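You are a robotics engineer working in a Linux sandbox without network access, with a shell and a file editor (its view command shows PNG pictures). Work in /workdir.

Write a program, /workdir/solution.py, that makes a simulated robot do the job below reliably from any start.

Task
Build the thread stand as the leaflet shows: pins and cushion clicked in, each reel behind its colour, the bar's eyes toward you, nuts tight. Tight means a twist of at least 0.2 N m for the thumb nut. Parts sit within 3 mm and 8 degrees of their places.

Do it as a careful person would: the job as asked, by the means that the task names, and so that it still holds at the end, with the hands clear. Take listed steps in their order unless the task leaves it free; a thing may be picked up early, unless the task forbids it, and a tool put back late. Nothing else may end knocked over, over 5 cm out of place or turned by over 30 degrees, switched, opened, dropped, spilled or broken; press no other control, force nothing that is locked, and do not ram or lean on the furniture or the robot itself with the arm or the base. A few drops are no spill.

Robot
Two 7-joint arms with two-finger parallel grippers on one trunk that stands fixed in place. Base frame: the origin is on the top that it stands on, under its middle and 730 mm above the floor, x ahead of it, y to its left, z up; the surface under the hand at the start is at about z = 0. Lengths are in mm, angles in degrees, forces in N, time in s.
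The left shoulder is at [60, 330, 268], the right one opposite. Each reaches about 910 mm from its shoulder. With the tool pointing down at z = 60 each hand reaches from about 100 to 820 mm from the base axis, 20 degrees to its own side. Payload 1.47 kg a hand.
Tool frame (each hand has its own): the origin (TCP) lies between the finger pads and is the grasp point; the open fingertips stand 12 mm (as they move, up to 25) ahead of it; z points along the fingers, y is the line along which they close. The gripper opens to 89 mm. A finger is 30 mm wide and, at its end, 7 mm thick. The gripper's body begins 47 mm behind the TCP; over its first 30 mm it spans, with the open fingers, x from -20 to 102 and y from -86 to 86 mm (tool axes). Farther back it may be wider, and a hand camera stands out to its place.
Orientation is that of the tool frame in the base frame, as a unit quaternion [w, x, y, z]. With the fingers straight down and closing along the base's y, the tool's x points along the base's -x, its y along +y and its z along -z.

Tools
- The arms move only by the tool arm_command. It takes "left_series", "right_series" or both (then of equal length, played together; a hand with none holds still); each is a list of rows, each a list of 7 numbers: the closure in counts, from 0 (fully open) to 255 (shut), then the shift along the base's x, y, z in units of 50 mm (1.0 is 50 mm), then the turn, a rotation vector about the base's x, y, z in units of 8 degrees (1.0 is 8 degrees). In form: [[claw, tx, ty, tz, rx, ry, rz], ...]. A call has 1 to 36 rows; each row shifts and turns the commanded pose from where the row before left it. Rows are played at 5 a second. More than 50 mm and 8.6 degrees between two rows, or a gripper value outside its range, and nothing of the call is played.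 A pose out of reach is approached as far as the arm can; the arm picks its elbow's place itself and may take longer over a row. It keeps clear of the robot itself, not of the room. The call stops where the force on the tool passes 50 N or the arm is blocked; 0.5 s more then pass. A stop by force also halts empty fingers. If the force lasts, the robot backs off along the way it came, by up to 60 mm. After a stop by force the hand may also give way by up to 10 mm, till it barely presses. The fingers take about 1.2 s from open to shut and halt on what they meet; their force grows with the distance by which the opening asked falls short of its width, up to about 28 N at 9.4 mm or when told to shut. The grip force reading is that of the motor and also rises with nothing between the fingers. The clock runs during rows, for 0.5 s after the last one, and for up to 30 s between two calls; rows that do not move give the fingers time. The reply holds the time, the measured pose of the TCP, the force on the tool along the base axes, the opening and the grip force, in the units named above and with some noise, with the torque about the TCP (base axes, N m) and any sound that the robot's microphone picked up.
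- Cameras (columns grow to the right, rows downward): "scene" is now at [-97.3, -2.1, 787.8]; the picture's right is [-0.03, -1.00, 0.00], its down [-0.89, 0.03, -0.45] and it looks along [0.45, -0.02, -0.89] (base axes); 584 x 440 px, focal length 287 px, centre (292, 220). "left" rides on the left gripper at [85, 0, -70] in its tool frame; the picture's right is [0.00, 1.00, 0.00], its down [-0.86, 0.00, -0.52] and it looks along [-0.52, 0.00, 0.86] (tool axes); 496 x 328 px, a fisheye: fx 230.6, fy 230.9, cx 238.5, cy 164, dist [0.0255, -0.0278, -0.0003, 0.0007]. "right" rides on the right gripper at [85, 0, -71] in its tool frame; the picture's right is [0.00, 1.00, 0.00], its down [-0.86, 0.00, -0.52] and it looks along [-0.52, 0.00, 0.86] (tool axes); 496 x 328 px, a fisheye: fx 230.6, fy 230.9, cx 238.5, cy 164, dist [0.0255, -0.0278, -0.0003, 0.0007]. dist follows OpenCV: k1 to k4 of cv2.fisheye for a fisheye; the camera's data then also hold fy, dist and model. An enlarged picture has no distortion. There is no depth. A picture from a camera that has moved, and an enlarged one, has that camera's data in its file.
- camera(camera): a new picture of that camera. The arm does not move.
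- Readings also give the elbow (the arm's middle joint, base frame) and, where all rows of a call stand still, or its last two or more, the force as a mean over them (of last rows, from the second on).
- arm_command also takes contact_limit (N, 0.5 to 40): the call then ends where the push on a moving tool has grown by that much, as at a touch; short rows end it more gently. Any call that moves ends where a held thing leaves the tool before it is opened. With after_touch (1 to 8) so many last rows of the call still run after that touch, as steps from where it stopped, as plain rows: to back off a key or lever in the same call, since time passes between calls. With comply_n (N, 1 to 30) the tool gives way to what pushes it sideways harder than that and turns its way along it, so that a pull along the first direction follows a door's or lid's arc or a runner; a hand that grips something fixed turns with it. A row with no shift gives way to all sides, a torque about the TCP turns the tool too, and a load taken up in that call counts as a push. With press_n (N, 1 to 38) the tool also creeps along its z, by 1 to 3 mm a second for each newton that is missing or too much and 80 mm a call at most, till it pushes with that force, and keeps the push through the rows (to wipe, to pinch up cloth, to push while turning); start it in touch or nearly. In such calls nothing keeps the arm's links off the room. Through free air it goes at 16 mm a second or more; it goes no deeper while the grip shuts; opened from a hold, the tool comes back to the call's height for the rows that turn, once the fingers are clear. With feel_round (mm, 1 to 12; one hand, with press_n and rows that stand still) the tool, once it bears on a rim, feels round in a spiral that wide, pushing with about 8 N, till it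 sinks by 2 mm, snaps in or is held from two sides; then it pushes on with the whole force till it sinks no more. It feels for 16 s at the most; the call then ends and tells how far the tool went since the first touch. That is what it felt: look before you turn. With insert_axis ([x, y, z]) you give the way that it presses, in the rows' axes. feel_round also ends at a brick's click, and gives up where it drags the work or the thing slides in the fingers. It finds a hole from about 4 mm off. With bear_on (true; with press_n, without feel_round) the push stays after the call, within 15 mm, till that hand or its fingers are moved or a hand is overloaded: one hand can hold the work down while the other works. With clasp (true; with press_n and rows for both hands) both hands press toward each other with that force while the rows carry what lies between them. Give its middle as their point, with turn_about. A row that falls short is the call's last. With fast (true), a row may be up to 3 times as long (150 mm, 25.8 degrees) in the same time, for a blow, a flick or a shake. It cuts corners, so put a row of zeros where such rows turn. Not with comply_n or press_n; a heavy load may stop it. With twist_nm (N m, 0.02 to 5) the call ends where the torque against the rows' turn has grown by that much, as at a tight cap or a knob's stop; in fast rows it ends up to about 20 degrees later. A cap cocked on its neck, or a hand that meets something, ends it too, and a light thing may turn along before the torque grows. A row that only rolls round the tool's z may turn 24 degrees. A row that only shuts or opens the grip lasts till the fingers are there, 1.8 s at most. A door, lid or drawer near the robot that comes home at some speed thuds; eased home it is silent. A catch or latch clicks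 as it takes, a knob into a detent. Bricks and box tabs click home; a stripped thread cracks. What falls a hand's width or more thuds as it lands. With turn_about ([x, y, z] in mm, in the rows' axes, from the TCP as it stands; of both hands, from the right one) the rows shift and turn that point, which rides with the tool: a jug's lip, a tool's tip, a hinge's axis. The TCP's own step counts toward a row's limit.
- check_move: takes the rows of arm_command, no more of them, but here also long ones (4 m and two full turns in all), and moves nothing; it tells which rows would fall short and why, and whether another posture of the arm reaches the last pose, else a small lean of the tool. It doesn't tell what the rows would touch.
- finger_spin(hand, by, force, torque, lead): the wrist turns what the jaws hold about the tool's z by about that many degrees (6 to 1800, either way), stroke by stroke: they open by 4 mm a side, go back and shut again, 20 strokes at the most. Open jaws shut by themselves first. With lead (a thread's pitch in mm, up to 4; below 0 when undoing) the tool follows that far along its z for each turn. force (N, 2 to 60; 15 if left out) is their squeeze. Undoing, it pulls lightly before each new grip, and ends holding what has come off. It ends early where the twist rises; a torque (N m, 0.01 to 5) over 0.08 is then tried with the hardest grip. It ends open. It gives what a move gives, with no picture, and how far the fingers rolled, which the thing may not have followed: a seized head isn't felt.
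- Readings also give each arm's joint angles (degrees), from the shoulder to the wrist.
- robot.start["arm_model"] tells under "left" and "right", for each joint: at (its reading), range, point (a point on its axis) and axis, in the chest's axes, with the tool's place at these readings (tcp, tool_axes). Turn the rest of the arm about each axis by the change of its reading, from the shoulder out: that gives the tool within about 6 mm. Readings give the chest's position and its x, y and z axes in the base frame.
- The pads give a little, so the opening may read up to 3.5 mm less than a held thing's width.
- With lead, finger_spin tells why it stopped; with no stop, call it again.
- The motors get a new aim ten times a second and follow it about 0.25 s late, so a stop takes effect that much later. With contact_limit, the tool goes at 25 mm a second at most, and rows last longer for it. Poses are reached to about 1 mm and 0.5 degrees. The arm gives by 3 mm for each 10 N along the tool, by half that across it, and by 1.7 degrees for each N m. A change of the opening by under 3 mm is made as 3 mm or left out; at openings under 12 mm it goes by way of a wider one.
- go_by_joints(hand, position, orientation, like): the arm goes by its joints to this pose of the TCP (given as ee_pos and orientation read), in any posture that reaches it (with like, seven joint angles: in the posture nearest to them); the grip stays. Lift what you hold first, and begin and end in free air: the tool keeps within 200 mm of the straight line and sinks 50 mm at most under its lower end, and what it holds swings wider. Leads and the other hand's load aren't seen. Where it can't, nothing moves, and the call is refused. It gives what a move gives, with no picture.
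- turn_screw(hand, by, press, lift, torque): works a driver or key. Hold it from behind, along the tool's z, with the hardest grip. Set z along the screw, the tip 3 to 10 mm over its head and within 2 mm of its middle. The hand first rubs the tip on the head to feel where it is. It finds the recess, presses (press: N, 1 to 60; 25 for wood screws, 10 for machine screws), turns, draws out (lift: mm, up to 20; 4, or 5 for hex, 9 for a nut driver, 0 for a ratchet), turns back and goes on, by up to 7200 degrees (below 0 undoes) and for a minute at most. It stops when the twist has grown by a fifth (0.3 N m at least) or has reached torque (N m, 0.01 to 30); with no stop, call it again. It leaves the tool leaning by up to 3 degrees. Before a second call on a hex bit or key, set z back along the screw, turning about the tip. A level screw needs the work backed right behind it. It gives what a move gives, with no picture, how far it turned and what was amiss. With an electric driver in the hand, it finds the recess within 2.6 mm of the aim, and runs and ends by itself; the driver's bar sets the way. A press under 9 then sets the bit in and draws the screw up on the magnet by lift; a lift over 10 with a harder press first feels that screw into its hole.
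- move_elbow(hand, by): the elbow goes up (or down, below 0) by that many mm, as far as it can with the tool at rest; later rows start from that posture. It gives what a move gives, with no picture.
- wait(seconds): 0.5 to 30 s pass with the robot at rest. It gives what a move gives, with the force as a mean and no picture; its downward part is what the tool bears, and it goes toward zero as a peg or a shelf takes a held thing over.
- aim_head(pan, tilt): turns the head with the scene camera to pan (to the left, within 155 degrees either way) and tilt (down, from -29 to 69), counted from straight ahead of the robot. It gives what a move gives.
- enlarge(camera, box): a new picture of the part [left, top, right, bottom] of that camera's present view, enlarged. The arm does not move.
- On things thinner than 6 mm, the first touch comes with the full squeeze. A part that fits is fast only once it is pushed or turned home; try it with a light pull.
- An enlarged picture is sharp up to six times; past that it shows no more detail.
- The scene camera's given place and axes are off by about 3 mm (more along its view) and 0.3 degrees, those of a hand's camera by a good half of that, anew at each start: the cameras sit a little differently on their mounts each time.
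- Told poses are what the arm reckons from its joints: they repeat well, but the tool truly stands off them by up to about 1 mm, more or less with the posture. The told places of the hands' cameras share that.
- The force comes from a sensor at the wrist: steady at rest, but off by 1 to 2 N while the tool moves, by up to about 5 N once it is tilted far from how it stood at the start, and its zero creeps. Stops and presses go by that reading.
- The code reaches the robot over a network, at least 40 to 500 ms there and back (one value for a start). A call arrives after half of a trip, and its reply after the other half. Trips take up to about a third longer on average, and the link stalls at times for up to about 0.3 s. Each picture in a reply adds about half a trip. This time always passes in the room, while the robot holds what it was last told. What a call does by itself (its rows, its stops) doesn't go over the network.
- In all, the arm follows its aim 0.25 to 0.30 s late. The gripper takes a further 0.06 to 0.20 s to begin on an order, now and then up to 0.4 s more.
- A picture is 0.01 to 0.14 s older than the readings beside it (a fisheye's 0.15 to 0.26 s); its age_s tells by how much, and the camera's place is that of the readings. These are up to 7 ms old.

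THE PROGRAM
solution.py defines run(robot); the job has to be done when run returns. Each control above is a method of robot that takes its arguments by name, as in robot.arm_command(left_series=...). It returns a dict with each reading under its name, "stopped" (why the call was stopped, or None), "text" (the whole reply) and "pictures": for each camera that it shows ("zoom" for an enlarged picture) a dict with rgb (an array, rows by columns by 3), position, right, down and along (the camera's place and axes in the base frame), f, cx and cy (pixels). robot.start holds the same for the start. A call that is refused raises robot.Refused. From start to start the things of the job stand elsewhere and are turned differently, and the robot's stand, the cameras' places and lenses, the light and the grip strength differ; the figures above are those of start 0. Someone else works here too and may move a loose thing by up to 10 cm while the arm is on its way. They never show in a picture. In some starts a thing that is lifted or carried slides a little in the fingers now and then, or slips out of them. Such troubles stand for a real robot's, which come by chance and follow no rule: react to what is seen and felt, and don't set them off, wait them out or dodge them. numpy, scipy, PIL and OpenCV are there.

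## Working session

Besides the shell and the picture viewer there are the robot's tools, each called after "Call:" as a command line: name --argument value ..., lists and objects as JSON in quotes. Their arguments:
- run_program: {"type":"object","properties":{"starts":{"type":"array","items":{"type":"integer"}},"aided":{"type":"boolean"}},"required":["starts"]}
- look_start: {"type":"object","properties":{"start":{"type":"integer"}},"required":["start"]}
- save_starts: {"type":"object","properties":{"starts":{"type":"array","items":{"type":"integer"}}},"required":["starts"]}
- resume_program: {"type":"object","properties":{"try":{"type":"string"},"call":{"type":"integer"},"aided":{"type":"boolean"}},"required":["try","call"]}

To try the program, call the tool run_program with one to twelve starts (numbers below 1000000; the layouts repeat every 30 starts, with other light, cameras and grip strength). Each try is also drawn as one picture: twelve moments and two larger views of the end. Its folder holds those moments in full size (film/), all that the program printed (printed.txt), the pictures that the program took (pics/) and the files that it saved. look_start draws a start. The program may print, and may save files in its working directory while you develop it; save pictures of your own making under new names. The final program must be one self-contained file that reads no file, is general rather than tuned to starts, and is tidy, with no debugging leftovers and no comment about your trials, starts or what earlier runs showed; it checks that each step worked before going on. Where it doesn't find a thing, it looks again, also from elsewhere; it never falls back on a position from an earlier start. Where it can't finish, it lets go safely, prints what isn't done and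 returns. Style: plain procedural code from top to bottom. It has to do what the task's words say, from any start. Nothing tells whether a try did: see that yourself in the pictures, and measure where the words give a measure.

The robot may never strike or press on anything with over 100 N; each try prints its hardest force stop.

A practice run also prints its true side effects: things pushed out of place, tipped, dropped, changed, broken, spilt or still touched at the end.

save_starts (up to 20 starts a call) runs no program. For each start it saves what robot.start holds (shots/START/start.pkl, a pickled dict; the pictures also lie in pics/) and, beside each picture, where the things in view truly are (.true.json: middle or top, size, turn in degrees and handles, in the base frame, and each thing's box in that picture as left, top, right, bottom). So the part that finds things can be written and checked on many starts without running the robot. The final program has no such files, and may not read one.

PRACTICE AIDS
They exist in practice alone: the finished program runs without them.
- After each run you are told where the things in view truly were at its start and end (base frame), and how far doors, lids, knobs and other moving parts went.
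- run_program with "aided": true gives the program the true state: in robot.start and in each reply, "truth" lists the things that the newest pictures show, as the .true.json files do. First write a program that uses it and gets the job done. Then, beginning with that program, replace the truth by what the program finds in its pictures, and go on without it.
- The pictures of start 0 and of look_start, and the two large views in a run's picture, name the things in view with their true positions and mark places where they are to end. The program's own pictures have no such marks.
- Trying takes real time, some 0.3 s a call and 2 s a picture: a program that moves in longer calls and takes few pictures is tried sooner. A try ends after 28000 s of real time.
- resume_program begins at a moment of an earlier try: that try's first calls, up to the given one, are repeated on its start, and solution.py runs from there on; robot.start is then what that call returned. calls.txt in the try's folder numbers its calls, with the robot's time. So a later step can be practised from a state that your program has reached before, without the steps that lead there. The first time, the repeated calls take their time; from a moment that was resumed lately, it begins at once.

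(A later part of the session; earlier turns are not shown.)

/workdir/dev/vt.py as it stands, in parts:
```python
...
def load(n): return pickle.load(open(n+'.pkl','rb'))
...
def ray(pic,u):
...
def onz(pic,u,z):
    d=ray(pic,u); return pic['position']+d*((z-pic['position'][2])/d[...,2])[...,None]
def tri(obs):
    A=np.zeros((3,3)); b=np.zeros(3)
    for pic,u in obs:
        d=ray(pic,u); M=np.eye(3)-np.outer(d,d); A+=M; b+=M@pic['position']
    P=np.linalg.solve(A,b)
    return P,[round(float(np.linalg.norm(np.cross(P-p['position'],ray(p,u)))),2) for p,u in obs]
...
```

View /workdir/pics/a.png

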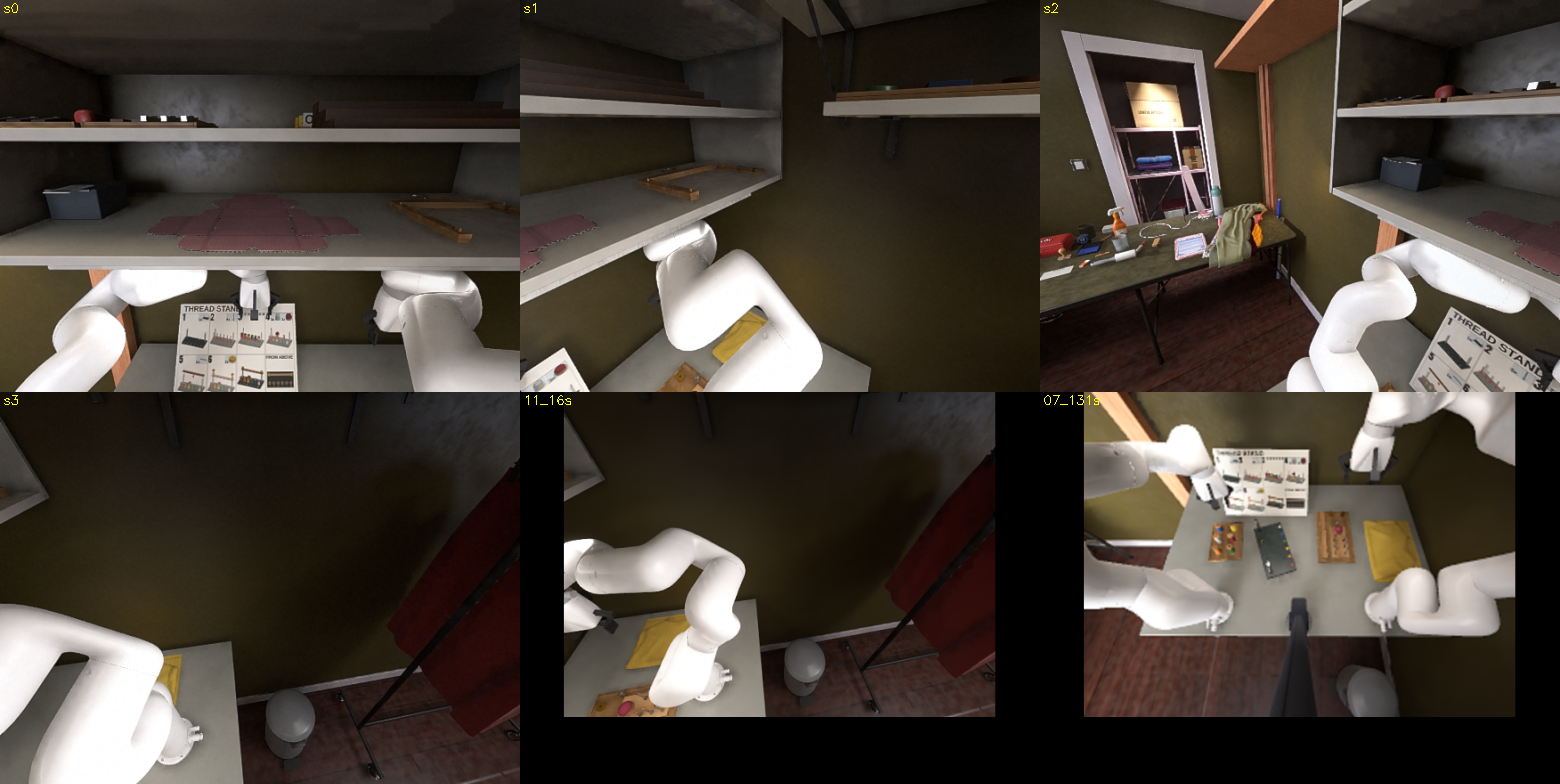

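```bash
cd /workdir; ls; ls dev runs; cat dev/lib0.py; cat dev/vt.py; cat dev/mont.py
```

```text
dev
pics
runs
shots
solution.py
start0
dev:
cal.pkl
cal0.pkl
e1.py
e10.py
e2.py
e3.py
e4.py
e5.py
e6.py
e7.py
e8.py
e9.py
lib0.py
m1.py
m2.py
m3.py
m4.py
mont.py
vt.py

runs:
002_start1
004_start0
005_start0
006_start0
007_start16
008_start16
009_start16
010_start16
010_start18
010_start5
011_start16
012_start1
012_start12
012_start17
012_start19
012_start22
012_start24
012_start7
012_start9
013_start7
import numpy as np, cv2, pickle
from scipy.spatial.transform import Rotation as Rot
S={}
def quat2R(q): return Rot.from_quat([q[1],q[2],q[3],q[0]]).as_matrix()
def R2quat(R):
    q=Rot.from_matrix(R).as_quat(); return [float(q[3]),float(q[0]),float(q[1]),float(q[2])]
DOWN=np.array([[-1.,0,0],[0,1,0],[0,0,-1]])
def Rz(a): return Rot.from_euler('z',a,degrees=True).as_matrix()
def Ry(a): return Rot.from_euler('y',a,degrees=True).as_matrix()
def Rx(a): return Rot.from_euler('x',a,degrees=True).as_matrix()
def init(robot):
    S['robot']=robot; S['r']=robot.start; S['claw']={'left':0,'right':0}; S['n']=0
def pose(h): return np.array(S['r'][h+'_ee_pos'],float), quat2R(S['r'][h+'_orientation'])
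def show(tag,h,r=None):
    r=r or S['r']
    p,R=pose(h)
    print(tag,h,'t',r['time_s'],'p',p,'rv',Rot.from_matrix(R@DOWN.T).as_rotvec(degrees=True).round(1),'F',r[h+'_contact_force'],'M',r[h+'_moment'],'gap',r[h+'_finger_gap'],r[h+'_grip_force'],'J',r[h+'_joint angles'],'stop',r['stopped'],[l for l in r['text'].split('\n') if not l.startswith(('left_','right_','time_s','chest','head'))])
def rows_to(h,p,R=None,claw=None,step=45,n=None):
    p0,R0=pose(h)
    if R is None: R=R0
    if claw is None: claw=S['claw'][h]
    d=np.array(p,float)-p0; w=Rot.from_matrix(R@R0.T).as_rotvec(degrees=True)
    k=n or int(max(1,np.ceil(np.linalg.norm(d)/step),np.ceil(np.linalg.norm(w)/8.0)))
    return [[claw,*(d/k/50).tolist(),*(w/k/8).tolist()] for _ in range(k)]
def cmd(h,rows,**kw):
    S['r']=S['robot'].arm_command(**{h+'_series':rows},**kw); S['claw'][h]=rows[-1][0]; return S['r']
def move(h,p,R=None,claw=None,step=45,n=None,**kw):
    return cmd(h,rows_to(h,p,R,claw,step,n),**kw)
def keep(name,pic):
    pickle.dump(pic,open(name+'.pkl','wb')); cv2.imwrite(name+'.png',pic['rgb'][:,:,::-1])
def snap(c,name):
    r=S['robot'].camera(camera=c); keep(name,r['pictures'][c]); return r
def zoom(c,box,name):
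    r=S['robot'].enlarge(camera=c,box=box); keep(name,r['pictures']['zoom']); return r
def project(pic,P):
    d=np.asarray(P,float)-pic['position']
    x,y,z=d@pic['right'],d@pic['down'],d@pic['along']
    if pic.get('model')=='fisheye':
        r=np.hypot(x,y)+1e-9; t=np.arctan2(r,z); k=pic['dist']
        td=t*(1+k[0]*t**2+k[1]*t**4+k[2]*t**6+k[3]*t**8)
        return np.stack([pic['cx']+pic['f']*td*x/r,pic['cy']+pic['fy']*td*y/r],-1)
    return np.stack([pic['cx']+pic['f']*x/z,pic['cy']+pic['f']*y/z],-1)
def campic(h):
    p,R=pose(h); s=S['robot'].start; p0=np.array(s[h+'_ee_pos']); R0=quat2R(s[h+'_orientation']); c=dict(s['pictures'][h]); Q=R@R0.T
    c['position']=p+Q@(c['position']-p0)
    for k in ('right','down','along'): c[k]=Q@c[k]
    return c
def zoom_at(h,P,rad,name):
    c=campic(h); u=project(c,P); w=c['f']*rad/np.linalg.norm(np.array(P)-c['position'])
    return zoom(h,[int(round(v)) for v in [max(0,u[0]-w),max(0,u[1]-w),min(496,u[0]+w),min(328,u[1]+w)]],name)
np.set_printoptions(precision=1,suppress=True,linewidth=200)
def grip(h,c,n=1): return cmd(h,[[c,0,0,0,0,0,0]]*n)
def truth(name):
    r=S['robot'].camera(camera='scene')
    T=r['truth']; T=T['things'] if isinstance(T,dict) else T
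    return [(t['centre'],t['yaw'],t['tilt']) for t in T if t['name']==name]
def show(tag,h,r=None):
    r=r or S['r']
    p,R=pose(h)
    ex=[l for l in r['text'].split('\n') if not l.startswith(('left_','right_','time_s','chest','head','left joints allow','right joints allow'))]
    print(tag,h[0],'t',r['time_s'],p,Rot.from_matrix(R@DOWN.T).as_rotvec(degrees=True).round(1),'F',r[h+'_contact_force'],'g',r[h+'_finger_gap'],r['stopped'] or '',ex or '')
def fine(h,p,R,n=3,tol=.25):
    for i in range(n):
        move(h,p,R)
        if np.linalg.norm(pose(h)[0]-p)<tol: break
AIM={}
def sync(h): AIM[h]=pose(h)
def go(h,*pts,R=None,claw=None,step=45,**kw):
    if h not in AIM: sync(h)
    p0,R0=AIM[h]; rows=[]
    if claw is None: claw=S['claw'][h]
    if R is None: R=R0
    for i,p in enumerate(pts):
        p=np.array(p,float); d=p-p0; w=Rot.from_matrix(R@R0.T).as_rotvec(degrees=True)
        k=int(max(1,np.ceil(np.linalg.norm(d)/step),np.ceil(np.linalg.norm(w)/8.0)))
        rows+=[[claw,*(d/k/50).tolist(),*(w/k/8).tolist()]]*k
        p0,R0=p,R
    r=cmd(h,rows,**kw); AIM[h]=(p0,R0)
    if r['stopped'] or np.abs(pose(h)[0]-p0).max()>1.5: sync(h)
    return r
def U(z): return np.array([0,0,z])
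def zoom_at(h,P,rad,name):
    c=campic(h); u=project(c,P); w=c['f']*rad/np.linalg.norm(np.array(P)-c['position'])
    u=np.clip(u,[20,20],[476,308])
    r=S['robot'].enlarge(camera=h,box=[int(round(v)) for v in [max(0,u[0]-w),max(0,u[1]-w),min(496,u[0]+w),min(328,u[1]+w)]])
    pic=r['pictures']['zoom']; pic['tcp']=pose(h); keep(name,pic); return r
def things():
    T=S['robot'].start['truth']; d={}
    for t in T: d.setdefault(t['name'],[]).append(t)
    return d
def show(tag,h,r=None):
    r=r or S['r']
    p,R=pose(h)
    ex=[l for l in r['text'].split('\n') if not l.startswith(('left_','right_','time_s','chest','head','left joints allow','right joints allow','stopped'))]
    print(tag,h[0],'t',r['time_s'],p,Rot.from_matrix(R@DOWN.T).as_rotvec(degrees=True).round(1),'F',r[h+'_contact_force'],'g',r[h+'_finger_gap'],(r['stopped'] or '').split(';')[0].replace('stopped in','').replace('the force on the tool changed by as much as was asked','touch'),ex or '')
import numpy as np, cv2, pickle
from scipy.optimize import least_squares
np.set_printoptions(precision=2,suppress=True,linewidth=160)
def load(n): return pickle.load(open(n+'.pkl','rb'))
def project(pic,P):
    d=np.asarray(P,float)-pic['position']
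    x,y,z=d@pic['right'],d@pic['down'],d@pic['along']
    if pic.get('model')=='fisheye':
        r=np.hypot(x,y)+1e-9; t=np.arctan2(r,z); k=pic['dist']
        td=t*(1+k[0]*t**2+k[1]*t**4+k[2]*t**6+k[3]*t**8)
        return np.stack([pic['cx']+pic['f']*td*x/r,pic['cy']+pic['fy']*td*y/r],-1)
    return np.stack([pic['cx']+pic['f']*x/z,pic['cy']+pic['f']*y/z],-1)
def ray(pic,u):
    u=np.asarray(u,float)
    x=(u[...,0]-pic['cx'])/pic['f']; y=(u[...,1]-pic['cy'])/pic.get('fy',pic['f'])
    if pic.get('model')=='fisheye':
        td=np.hypot(x,y)+1e-9; t=td.copy(); k=pic['dist']
        for _ in range(10): t=td/(1+k[0]*t**2+k[1]*t**4+k[2]*t**6+k[3]*t**8)
        x,y,z=np.sin(t)*x/td,np.sin(t)*y/td,np.cos(t)
    else: z=np.ones_like(x)
    d=x[...,None]*pic['right']+y[...,None]*pic['down']+z[...,None]*pic['along']
    return d/np.linalg.norm(d,axis=-1,keepdims=True)
def onz(pic,u,z):
    d=ray(pic,u); return pic['position']+d*((z-pic['position'][2])/d[...,2])[...,None]
def tri(obs):
    A=np.zeros((3,3)); b=np.zeros(3)
    for pic,u in obs:
        d=ray(pic,u); M=np.eye(3)-np.outer(d,d); A+=M; b+=M@pic['position']
    P=np.linalg.solve(A,b)
    return P,[round(float(np.linalg.norm(np.cross(P-p['position'],ray(p,u)))),2) for p,u in obs]
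def plane(pic,o,ex,ey,w,h,res):
    a=(np.arange(int(w/res))+.5)*res-w/2; b=(np.arange(int(h/res))+.5)*res-h/2
    P=np.asarray(o,float)+a[None,:,None]*np.asarray(ex,float)+b[:,None,None]*np.asarray(ey,float)
    u=project(pic,P).astype(np.float32)-0.5
    return cv2.remap(pic['rgb'],u[...,0],u[...,1],cv2.INTER_CUBIC)
def grid(im,res,step=5,w=None):
    im=np.ascontiguousarray(im[:,:,::-1]); H,W=im.shape[:2]
    for k in range(-100,101):
        x=int(W/2+k*step/res); y=int(H/2+k*step/res); c=(0,255,255) if k%2==0 else (0,160,160)
        if 0<=x<W:
            cv2.line(im,(x,0),(x,8),c,1); 
            if k%2==0: cv2.putText(im,str(k*step),(x-8,20),0,.35,c,1)
        if 0<=y<H:
            cv2.line(im,(0,y),(8,y),c,1)
            if k%2==0: cv2.putText(im,str(k*step),(10,y+4),0,.35,c,1)
        for j in range(-100,101):
            yy=int(H/2+j*step/res)
            if 0<=x<W and 0<=yy<H: im[yy,x]=(255,255,0)
    return im
from scipy.spatial.transform import Rotation as Rot
def corr(pic,c):
    A=np.array([pic['right'],pic['down'],pic['along']]).T; p=dict(pic)
    p['position']=pic['position']+A@c[:3]; B=A@Rot.from_rotvec(np.radians(c[3:6])).as_matrix()
    p['right'],p['down'],p['along']=B.T
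    if len(c)>6: p['f']=pic['f']*(1+c[6]/100)
    return p
import sys,cv2,numpy as np,glob
# usage: mont.py out cols cell files...
out,cols,cell=sys.argv[1],int(sys.argv[2]),int(sys.argv[3]); ims=[]
for f in sys.argv[4:]:
    im=cv2.imread(f if f.endswith(('.png','.jpg')) else f+'.png')
    if im is None: print('missing',f); continue
    s=cell/max(im.shape[:2]); im=cv2.resize(im,None,fx=s,fy=s,interpolation=cv2.INTER_AREA if s<1 else cv2.INTER_CUBIC)
    cv2.putText(im,f.split('/')[-1].replace('.png',''),(3,12),0,0.42,(0,255,255),1); ims.append(im)
rows=[]
for i in range(0,len(ims),cols):
    H=max(m.shape[0] for m in ims[i:i+cols]); row=np.zeros((H,cols*cell,3),np.uint8)
    for j,m in enumerate(ims[i:i+cols]): row[:m.shape[0],j*cell:j*cell+m.shape[1]]=m
    rows.append(row)
cv2.imwrite('/workdir/pics/'+out+'.png',np.vstack(rows))
```

View /workdir/start0/pics/000_scene.png

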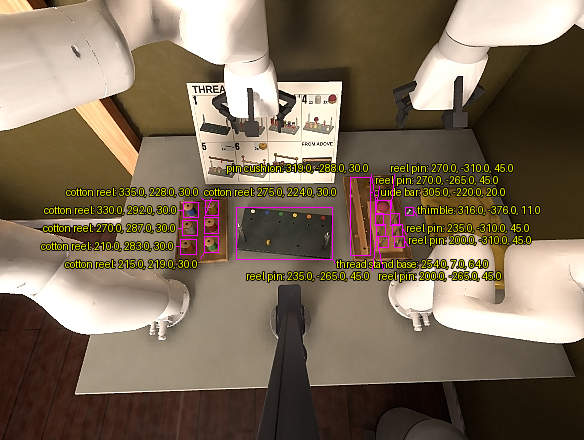

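```bash
cd /workdir; ls runs/013_start7 runs/013_start7/*/ | head -60; python dev/mont.py room 2 584 runs/013_start7/s0 runs/013_start7/s1 runs/013_start7/s2 runs/013_start7/s3; cat dev/e10.py; python dev/mont.py st 5 390 $(for i in 0 1 2 3 4 5 6 7 8 9 10 11 12 13 14; do ls shots/$i/pics/*scene.png; done)
```

```text
runs/013_start7:
calls.txt
film
film.png
pics
printed.txt
s0.pkl
s0.png
s1.pkl
s1.png
s2.pkl
s2.png
s3.pkl
s3.png
solution.py

runs/013_start7/film/:
00_0s.png
01_2s.png
02_2s.png
03_4s.png
04_4s.png
05_6s.png
06_6s.png
07_9s.png
08_9s.png
09_15s.png
10_15s.png
11_16s.png

runs/013_start7/pics/:
000_left.json
000_left.png
000_right.json
000_right.png
000_scene.json
000_scene.png
002_scene.json
002_scene.png
004_scene.json
004_scene.png
006_scene.json
006_scene.png
008_scene.json
008_scene.png
def run(robot):
    init(robot)
    for i,(p,t) in enumerate([(0,15),(-60,20),(60,20),(-100,40)]):
        robot.aim_head(pan=p,tilt=t); snap('scene',f's{i}')
    for h,s in (('right',-1),('left',1)):
        try:
            S['r']=robot.go_by_joints(hand=h,position=[330,430*s,300],orientation=R2quat(Rz(90*s)@DOWN),like=[-20,-25,0,118,0,85,-110]); show('gj',h); print(S['r'][h+'_joint angles'])
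        except robot.Refused as e: print('REFUSED',h,e)
```

View /workdir/pics/room.png

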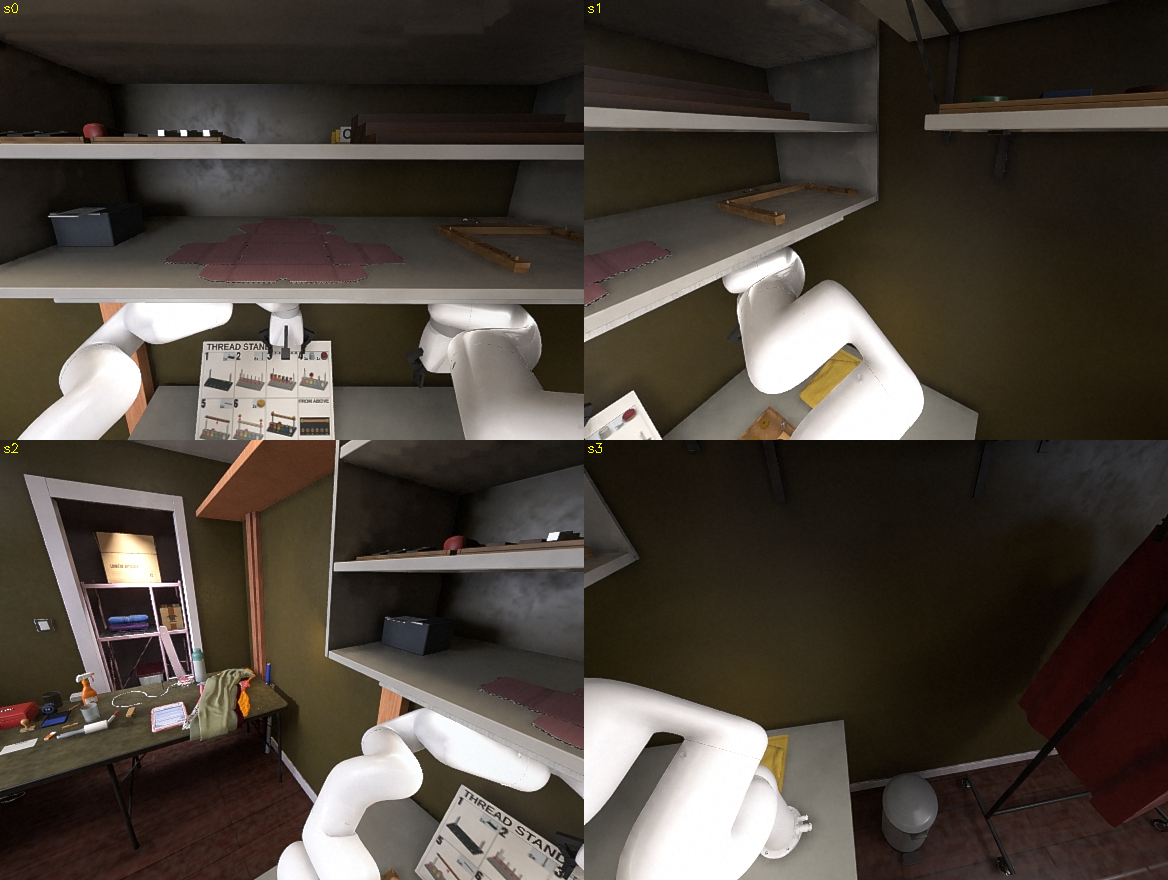

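View /workdir/pics/st.png

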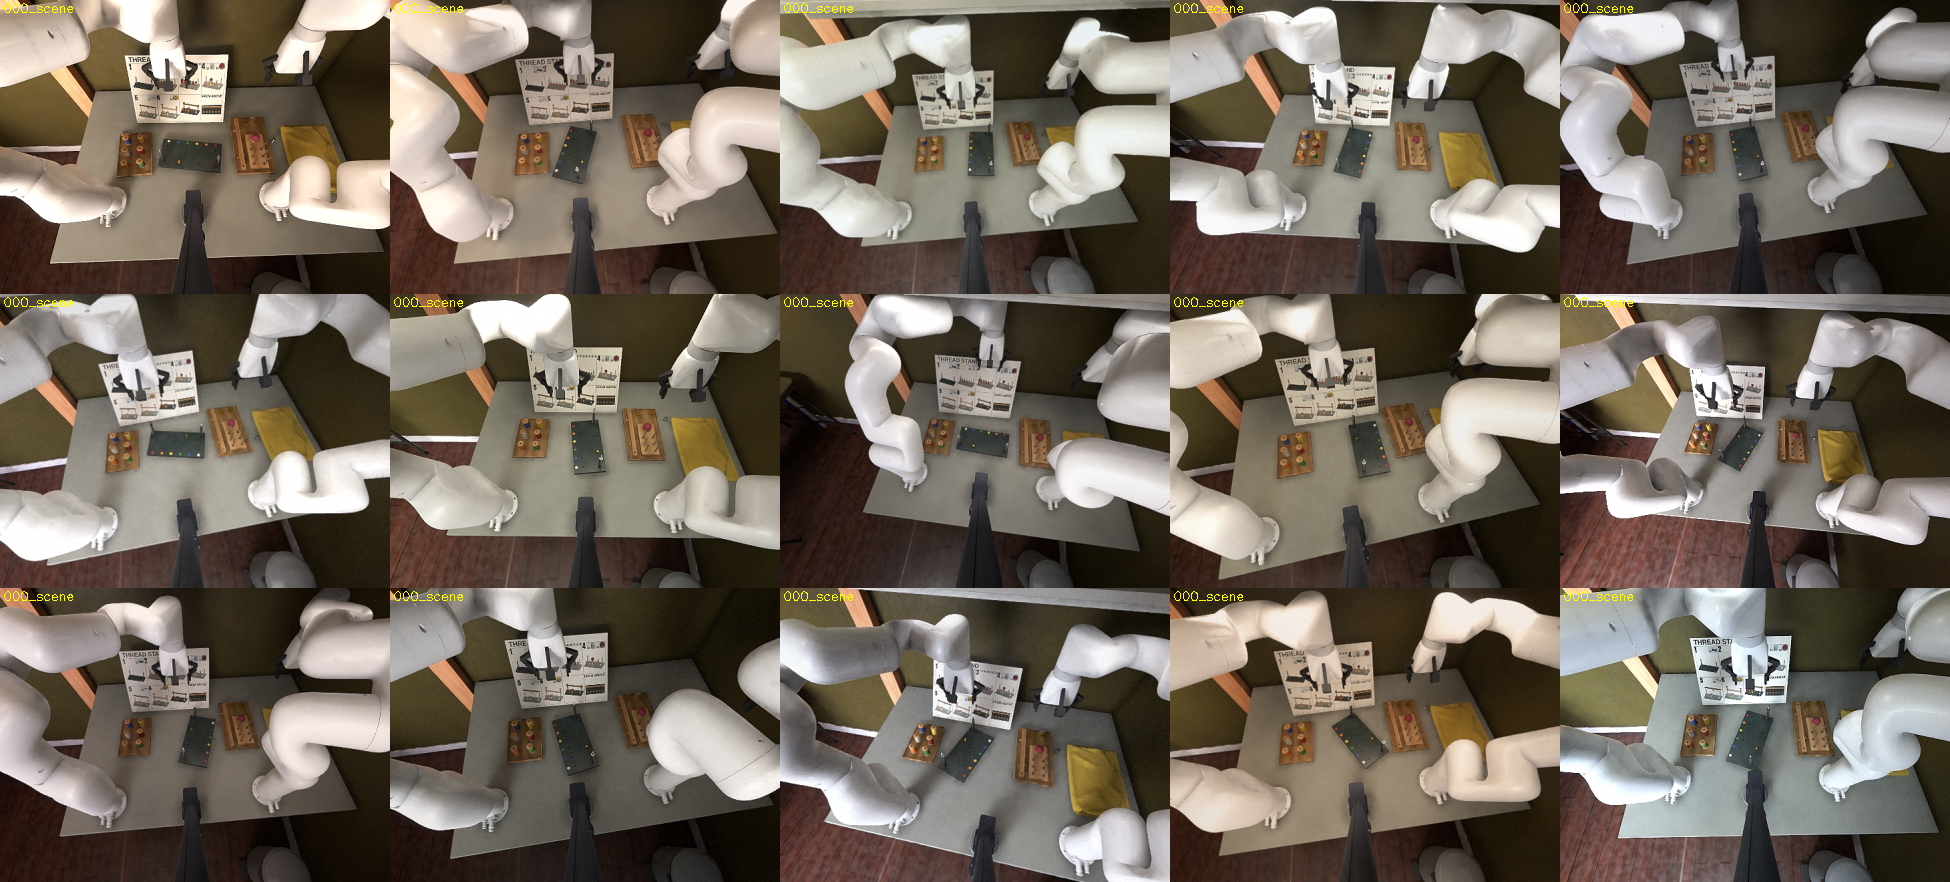

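```bash
cd /workdir/dev; cat > /tmp/a.py <<'E'
import sys; sys.path.insert(0,'/workdir/dev')
from vt import *
s=[load(f'/workdir/runs/013_start7/s{i}') for i in range(4)]
for p in s: print(p['position'],p['f'])
# table far edge
for u in [(160,386),(420,386)]: print('table far edge',onz(s[0],u,0))
print('table right edge',onz(s[1],(978-584,412),0),onz(s[3],(843-584,721-440),0),onz(s[3],(852-584,878-440),0))
print('floor/wall right',onz(s[3],(860-584,773-440),-730),onz(s[3],(1020-584,757-440),-730))
def onx(p,u,x):
    d=ray(p,u); return p['position']+d*(x-p['position'][0])/d[0]
W=onz(s[0],(292,386),0)[0]
for w in (W,W+20,W+40):
    b=onx(s[0],(292,217),w); print('wall',w,'shelf back',b, 'front top',onz(s[0],(292,289),b[2]), 'front bottom',onx(s[0],(292,297),onz(s[0],(292,289),b[2])[0]),onx(s[0],(292,303),onz(s[0],(292,289),b[2])[0]+20))
print(tri([(s[0],(528,270)),(s[1],(780-584,223))]))
print(tri([(s[0],(114,246)),(s[2],(424,652-440))]))
E
python /tmp/a.py; python - <<'E'
import pickle,numpy as np
np.set_printoptions(precision=1,suppress=True,linewidth=200)
s=pickle.load(open('/workdir/shots/7/start.pkl','rb'))
print(s.keys()); 
import json
print(json.dumps(s['arm_model'],default=lambda o:o.tolist())[:3500])
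print(s['text'])
E
```

```text
[-66.6   0.  858. ] 237.5
[-113.2  -80.5  849.7] 237.5
[-113.5   80.7  849.7] 237.5
[-174.9  -83.7  818.2] 237.5
table far edge [656.27 511.1    0.  ]
table far edge [ 656.27 -495.61    0.  ]
table right edge [-142.64 -689.35    0.  ] [-143.91 -682.57    0.  ] [-132.99 -198.83    0.  ]
floor/wall right [-196.4  -796.07 -730.  ] [-1283.74  -712.84  -730.  ]
wall 656.2736717481309 shelf back [656.27   0.   674.95] front top [236.44   0.   674.95] front bottom [236.44   0.   661.97] [256.44   0.   638.48]
wall 676.2736717481309 shelf back [676.27   0.   669.88] front top [244.83   0.   669.88] front bottom [244.83   0.   656.55] [264.83   0.   632.78]
wall 696.2736717481309 shelf back [696.27   0.   664.82] front top [253.21   0.   664.82] front bottom [253.21   0.   651.13] [273.21   0.   627.09]
(array([ 261.26, -357.41,  690.13]), [1.95, 1.95])
(array([402.76, 375.45, 679.22]), [3.06, 3.06])
dict_keys(['stopped', 'text', 'time_s', 'left_ee_pos', 'left_orientation', 'left_contact_force', 'left_moment', 'left_finger_gap', 'left_grip_force', 'left_joint angles', 'left_elbow', 'right_ee_pos', 'right_orientation', 'right_contact_force', 'right_moment', 'right_finger_gap', 'right_grip_force', 'right_joint angles', 'right_elbow', 'chest position', 'chest axes', 'head pan, tilt', 'pictures', 'arm_model'])
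{"left": {"at": [4.5, 24.7, 36.17, 83.99, -14.74, 76.05, -138.34], "range": [[-175.0, 175.0], [-116.0, 118.0], [-175.0, 175.0], [-3.0, 181.0], [-175.0, 175.0], [-95.0, 178.0], [-175.0, 175.0]], "point": [[60.0, 330.0, 0.0], [60.0, 330.0, 0.0], [182.1, 320.4, 266.2], [218.0, 286.5, 248.5], [492.8, 68.0, 239.0], [492.8, 68.0, 239.0], [549.6, 17.4, 142.0]], "axis": [[0.0, 0.0, -1.0], [0.0784, 0.9969, 0.0], [-0.4166, 0.0328, -0.9085], [0.5979, 0.7627, -0.2466], [-0.7247, 0.6458, 0.2403], [0.6654, 0.7465, 0.0004], [-0.0009, 0.0002, 1.0]], "slides": [false, false, false, false, false, false, false], "tcp": [549.7, 17.4, -7.8], "tool_axes": [[-1.0, 0.001, -0.0008], [0.001, 1.0, -0.0002], [0.0009, -0.0002, -1.0]]}, "right": {"at": [-54.61, -36.48, 36.04, 125.51, 20.53, 85.67, 154.18], "range": [[-175.0, 175.0], [-116.0, 118.0], [-175.0, 175.0], [-3.0, 181.0], [-175.0, 175.0], [-95.0, 178.0], [-175.0, 175.0]], "point": [[60.0, -330.0, 0.0], [60.0, -330.0, 0.0], [-40.9, -188.0, 235.6], [4.0, -197.9, 260.9], [328.1, -325.0, 307.3], [328.1, -325.0, 307.3], [396.4, -358.2, 210.3]], "axis": [[0.0, 0.0, 1.0], [0.8152, 0.5792, 0.0], [-0.3444, 0.4847, 0.804], [0.3851, 0.854, -0.3499], [0.897, -0.4355, -0.0756], [0.4368, 0.8996, -0.0001], [-0.0001, -0.0001, -1.0]], "slides": [false, false, false, false, false, false, false], "tcp": [396.4, -358.2, 60.5], "tool_axes": [[-1.0, 0.0013, 0.0001], [0.0013, 1.0, -0.0001], [-0.0001, -0.0001, -1.0]]}}
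time_s: 0.0
left_ee_pos: [549.7, 17.3, 260.1]
left_orientation: [0.0, 0.001, 1.0, 0.0]
left_contact_force: [0.0, 0.0, 0.0]
left_moment: [0.0, 0.0, 0.0]
left_finger_gap: 88.8
left_grip_force: 0.0
left_joint angles: [4.5, 24.7, 36.2, 84.0, -14.7, 76.1, -138.3]
left_elbow: [218.1, 285.9, 517.0]
right_ee_pos: [396.4, -358.2, 328.5]
right_orientation: [0.0, 0.001, 1.0, 0.0]
right_contact_force: [0.0, 0.0, 0.0]
right_moment: [0.0, 0.0, 0.0]
right_finger_gap: 88.8
right_grip_force: 0.1
right_joint angles: [-54.6, -36.5, 36.0, 125.5, 20.5, 85.7, 154.2]
right_elbow: [3.9, -197.9, 529.1]
chest position: [-0.1, 0.3, 268.1]
chest axes: [[1.0, 0.0, 0.0], [0.0, 1.0, 0.0], [0.0, 0.0, 1.0]]
head pan, tilt: [7.0, 64.5]
```

```bash
cd /workdir; python - <<'E'
import pickle,numpy as np,json,glob
np.set_printoptions(precision=0,suppress=True,linewidth=200)
for i in range(30):
    s=pickle.load(open(f'shots/{i}/start.pkl','rb'))
    t=json.load(open(glob.glob(f'shots/{i}/pics/*scene*.true.json')[0]))
    if i==0: print(str(t)[:600])
    T=t['things'] if isinstance(t,dict) else t
    b=[x for x in T if 'base' in x['name']][0]
    reels=np.mean([x['centre'] for x in T if 'cotton' in x['name']],0)
    print(i,'L',np.array(s['left_ee_pos']),np.array(s['left_joint angles']),'R',np.array(s['right_ee_pos']),np.array(s['right_joint angles']),'base',np.array(b['centre'][:2]),round(b['yaw']),'reels',reels[:2])
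E
```

```text
{'time_s': 0.0, 'things': [{'name': 'thread stand base', 'centre': [254.0, 7.0, 64.0], 'size': [270.0, 136.0, 127.0], 'yaw': 82.0, 'tilt': 0, 'foot_top_z': [0.0, 127.0], 'box': [236, 207, 332, 259]}, {'name': 'cotton reel', 'centre': [275.0, 224.0, 30.0], 'size': [29.0, 29.0, 48.0], 'yaw': 4.0, 'tilt': 0, 'foot_top_z': [6.0, 54.0], 'box': [204, 217, 218, 233]}, {'name': 'cotton reel', 'centre': [210.0, 283.0, 30.0], 'size': [29.0, 29.0, 48.0], 'yaw': 4.0, 'tilt': 0, 'foot_top_z': [6.0, 54.0], 'box': [180, 239, 196, 254]}, {'name': 'cotton reel', 'centre': [335.0, 228.0, 30.0], 'size': [29.0, 2
0 L [387.  60. 307.] [  36.  -11.    3.  116.    1.   75. -141.] R [ 356. -295.  344.] [  72.  -52.  -38.  127.  -30.   97. -138.] base [254.   7.] 82 reels [272. 256.]
1 L [462. -30. 291.] [  54.   12.  -14.   92.    3.   76. -140.] R [ 432. -473.  305.] [-65. -20.  38. 120.  12.  77. 148.] base [305.   6.] 161 reels [325. 205.]
2 L [392.   9. 336.] [  40.   -3.    4.  103.    0.   80. -136.] R [ 476. -401.  285.] [-60. -16.  44. 119.  12.  73. 160.] base [355. -73.] 174 reels [375. 205.]
3 L [368. 132. 329.] [  61.  -24.  -23.  122.   -9.   81. -138.] R [ 358. -158.  349.] [  47.  -27.  -13.  122.   -6.   84. -144.] base [353.  80.] -11 reels [366. 308.]
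4 L [545. -14. 246.] [  18.   26.   23.   82.  -10.   74. -138.] R [ 396. -497.  245.] [-69. -24.  38. 133.  16.  68. 140.] base [296. -31.] -175 reels [325. 205.]
5 L [386.  69. 333.] [  40.  -12.   -1.  112.   -0.   80. -141.] R [ 367. -282.  343.] [  72.  -48.  -39.  126.  -28.   95. -139.] base [362.  -4.] -103 reels [375. 255.]
6 L [384.  74. 297.] [  40.  -13.   -1.  119.   -0.   74. -142.] R [ 355. -297.  322.] [  69.  -52.  -39.  131.  -30.   94. -140.] base [332.  -5.] -174 reels [375. 255.]
7 L [550.  17. 260.] [   4.   25.   36.   84.  -15.   76. -138.] R [ 396. -358.  328.] [-55. -36.  36. 126.  20.  86. 154.] base [269.   9.] 86 reels [275. 255.]
8 L [463.  -9. 297.] [  30.    9.   11.   94.   -2.   76. -139.] R [ 421. -500.  303.] [-74. -22.  41. 120.  15.  77. 142.] base [ 338. -121.] 0 reels [375. 205.]
9 L [352. 172. 328.] [  53.  -31.  -19.  127.  -10.   82. -142.] R [ 362. -149.  344.] [  59.  -27.  -22.  121.  -10.   84. -139.] base [338. 119.] -23 reels [375. 355.]
10 L [462.  24. 276.] [  23.    6.   15.  102.   -2.   72. -142.] R [ 441. -426.  297.] [-72. -27.  47. 122.  20.  78. 148.] base [328. -57.] -16 reels [375. 255.]
11 L [390.  30. 315.] [  32.   -6.    9.  110.    1.   77. -139.] R [ 182. -597.  295.] [-71. -37.   4. 138.   3.  79. 112.] base [276. -11.] -170 reels [325. 205.]
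12 L [430. 170. 280.] [  39.  -15.  -14.  123.   -4.   71. -153.] R [ 435. -158.  283.] [  83.  -22.  -51.  121.  -17.   74. -141.] base [356. 138.] -22 reels [375. 355.]
13 L [388.  52. 287.] [  40.   -9.    0.  117.    0.   72. -140.] R [ 421. -305.  249.] [  70.  -41.  -53.  133.  -33.   77. -147.] base [302. -38.] -149 reels [325. 255.]
14 L [320.   9. 317.] [  48.  -13.    3.  116.    1.   77. -130.] R [ 425. -450.  277.] [-63. -24.  38. 126.  15.  73. 148.] base [248.  16.] 160 reels [275. 255.]
15 L [320.   8. 329.] [  27.  -14.   22.  114.    5.   79. -134.] R [ 488. -352.  286.] [ -93.   44.  113.  115.  -40.   87. -150.] base [283.  -3.] 94 reels [275. 255.]
16 L [449. 115. 264.] [  32.   -6.   -3.  118.   -0.   68. -151.] R [ 329. -213.  353.] [  60.  -40.  -24.  127.  -15.   90. -139.] base [352.   6.] -98 reels [375. 255.]
17 L [431. 170. 259.] [  39.  -14.  -14.  126.   -4.   68. -153.] R [ 422. -190.  309.] [  82.  -30.  -48.  121.  -22.   81. -139.] base [330. 118.] 18 reels [374. 349.]
18 L [461.  36. 247.] [  23.    5.   14.  108.   -1.   67. -143.] R [ 484. -344.  264.] [  76.  -29.  -65.  120.  -28.   75. -159.] base [417.  -3.] -102 reels [375. 255.]
19 L [390.  34. 316.] [  32.   -7.    9.  110.    1.   77. -139.] R [ 342. -410.  353.] [-28. -36.   8. 128.   5.  88. 158.] base [315.  -9.] 169 reels [325. 205.]
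20 L [389.  42. 272.] [  32.   -8.    8.  118.    1.   70. -140.] R [ 345. -353.  338.] [-54. -47.  31. 130.  22.  92. 149.] base [251.  23.] 92 reels [276. 257.]
21 L [462.  30. 286.] [  28.    5.    9.  102.   -1.   74. -143.] R [ 442. -497.  338.] [-70. -16.  40. 111.  10.  81. 147.] base [ 334. -101.] 163 reels [375. 205.]
22 L [454.  92. 354.] [ 132.  -40.  -71.   98.  -38.   96. -119.] R [ 347. -306.  344.] [  72.  -56.  -38.  128.  -31.  100. -137.] base [346.  -6.] -138 reels [375. 255.]
23 L [459. -58. 244.] [  40.   16.    5.   94.   -2.   70. -135.] R [ 438. -468.  288.] [-65. -19.  39. 122.  13.  74. 149.] base [288. -64.] 122 reels [324. 208.]
24 L [489. -42. 223.] [  30.   20.   13.   93.   -5.   68. -136.] R [ 425. -480.  309.] [-66. -21.  37. 120.  13.  77. 146.] base [284. -83.] -20 reels [325. 205.]
25 L [382.  87. 295.] [  48.  -15.  -10.  121.   -3.   74. -141.] R [ 388. -252.  278.] [  73.  -43.  -45.  133.  -29.   82. -138.] base [336. -29.] -153 reels [375. 255.]
26 L [320.  18. 352.] [  43.  -14.    6.  111.    2.   83. -131.] R [ 357. -294.  346.] [  72.  -52.  -38.  126.  -30.   98. -138.] base [343.  -3.] -126 reels [375. 255.]
27 L [391. -22. 314.] [  38.    1.    9.  102.   -0.   77. -133.] R [ 186. -595.  276.] [-75. -37.   8. 141.   5.  76. 110.] base [315. -10.] -159 reels [324. 202.]
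28 L [461. 270. 261.] [  83.  -34.  -62.  124.  -31.   76. -145.] R [ 425. -183.  311.] [  83.  -28.  -49.  120.  -21.   80. -139.] base [364. 155.] 17 reels [375. 355.]
29 L [462.   7. 307.] [  28.    7.   12.   95.   -2.   78. -140.] R [ 444. -462.  270.] [-75. -22.  49. 124.  17.  72. 146.] base [324. -62.] 156 reels [377. 205.]
```

```bash
cd /workdir; ls runs/012_start12/*.pkl runs/011_start16/*.pkl runs/009_start16/*.pkl runs/007_start16/*.pkl runs/005_start0/*.pkl runs/010_start16/*.pkl | xargs -n1 basename | tr '\n' ' '; python dev/mont.py z 3 584 runs/012_start12/z{0,1,2} runs/012_start22/z{0,1,2} runs/012_start17/z{0,1,2}
```

```text
b0.pkl b1.pkl b2.pkl b3.pkl bar0.pkl cush0.pkl cush1.pkl grip.pkl nut0.pkl nut1.pkl peg0.pkl pin0.pkl pin1.pkl post0.pkl post1.pkl r0.pkl r1.pkl r2.pkl r3.pkl r4.pkl r5.pkl s1.pkl thim0.pkl thim1.pkl p0.pkl p1.pkl p2.pkl p3.pkl p4.pkl side.pkl v0.pkl v1.pkl v2.pkl c0.pkl c1.pkl c2.pkl c3.pkl c4.pkl end.pkl pa0.pkl pa1.pkl pa2.pkl pb0.pkl pb1.pkl pb2.pkl pc0.pkl pc1.pkl pc2.pkl pd0.pkl pd1.pkl pd2.pkl ra0.pkl ra1.pkl ra2.pkl rb0.pkl rb1.pkl rb2.pkl rc0.pkl rc1.pkl rc2.pkl rd0.pkl rd1.pkl rd2.pkl l0.pkl l1.pkl l2.pkl l3.pkl l4.pkl l5.pkl l6.pkl l7.pkl l8.pkl l9.pkl lfing.pkl lpeg1.pkl lpeg4.pkl lpost2.pkl lpost3.pkl r0.pkl r1.pkl r2.pkl r3.pkl r4.pkl r5.pkl r6.pkl r7.pkl r8.pkl r9.pkl rfing.pkl rpeg1.pkl rpeg4.pkl rpost2.pkl rpost3.pkl truth.pkl b0.pkl b1.pkl b2.pkl b3.pkl b4.pkl b5.pkl end.pkl n00.pkl n01.pkl n10.pkl n11.pkl n20.pkl n21.pkl n30.pkl n31.pkl pa0.pkl pa1.pkl pa2.pkl pa3.pkl pa4.pkl pa5.pkl ph0.pkl ph1.pkl ph2.pkl ph3.pkl ph4.pkl ph5.pkl t0.pkl t1.pkl t2.pkl s0.pkl truth.pkl z0.pkl z1.pkl z2.pkl 
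```

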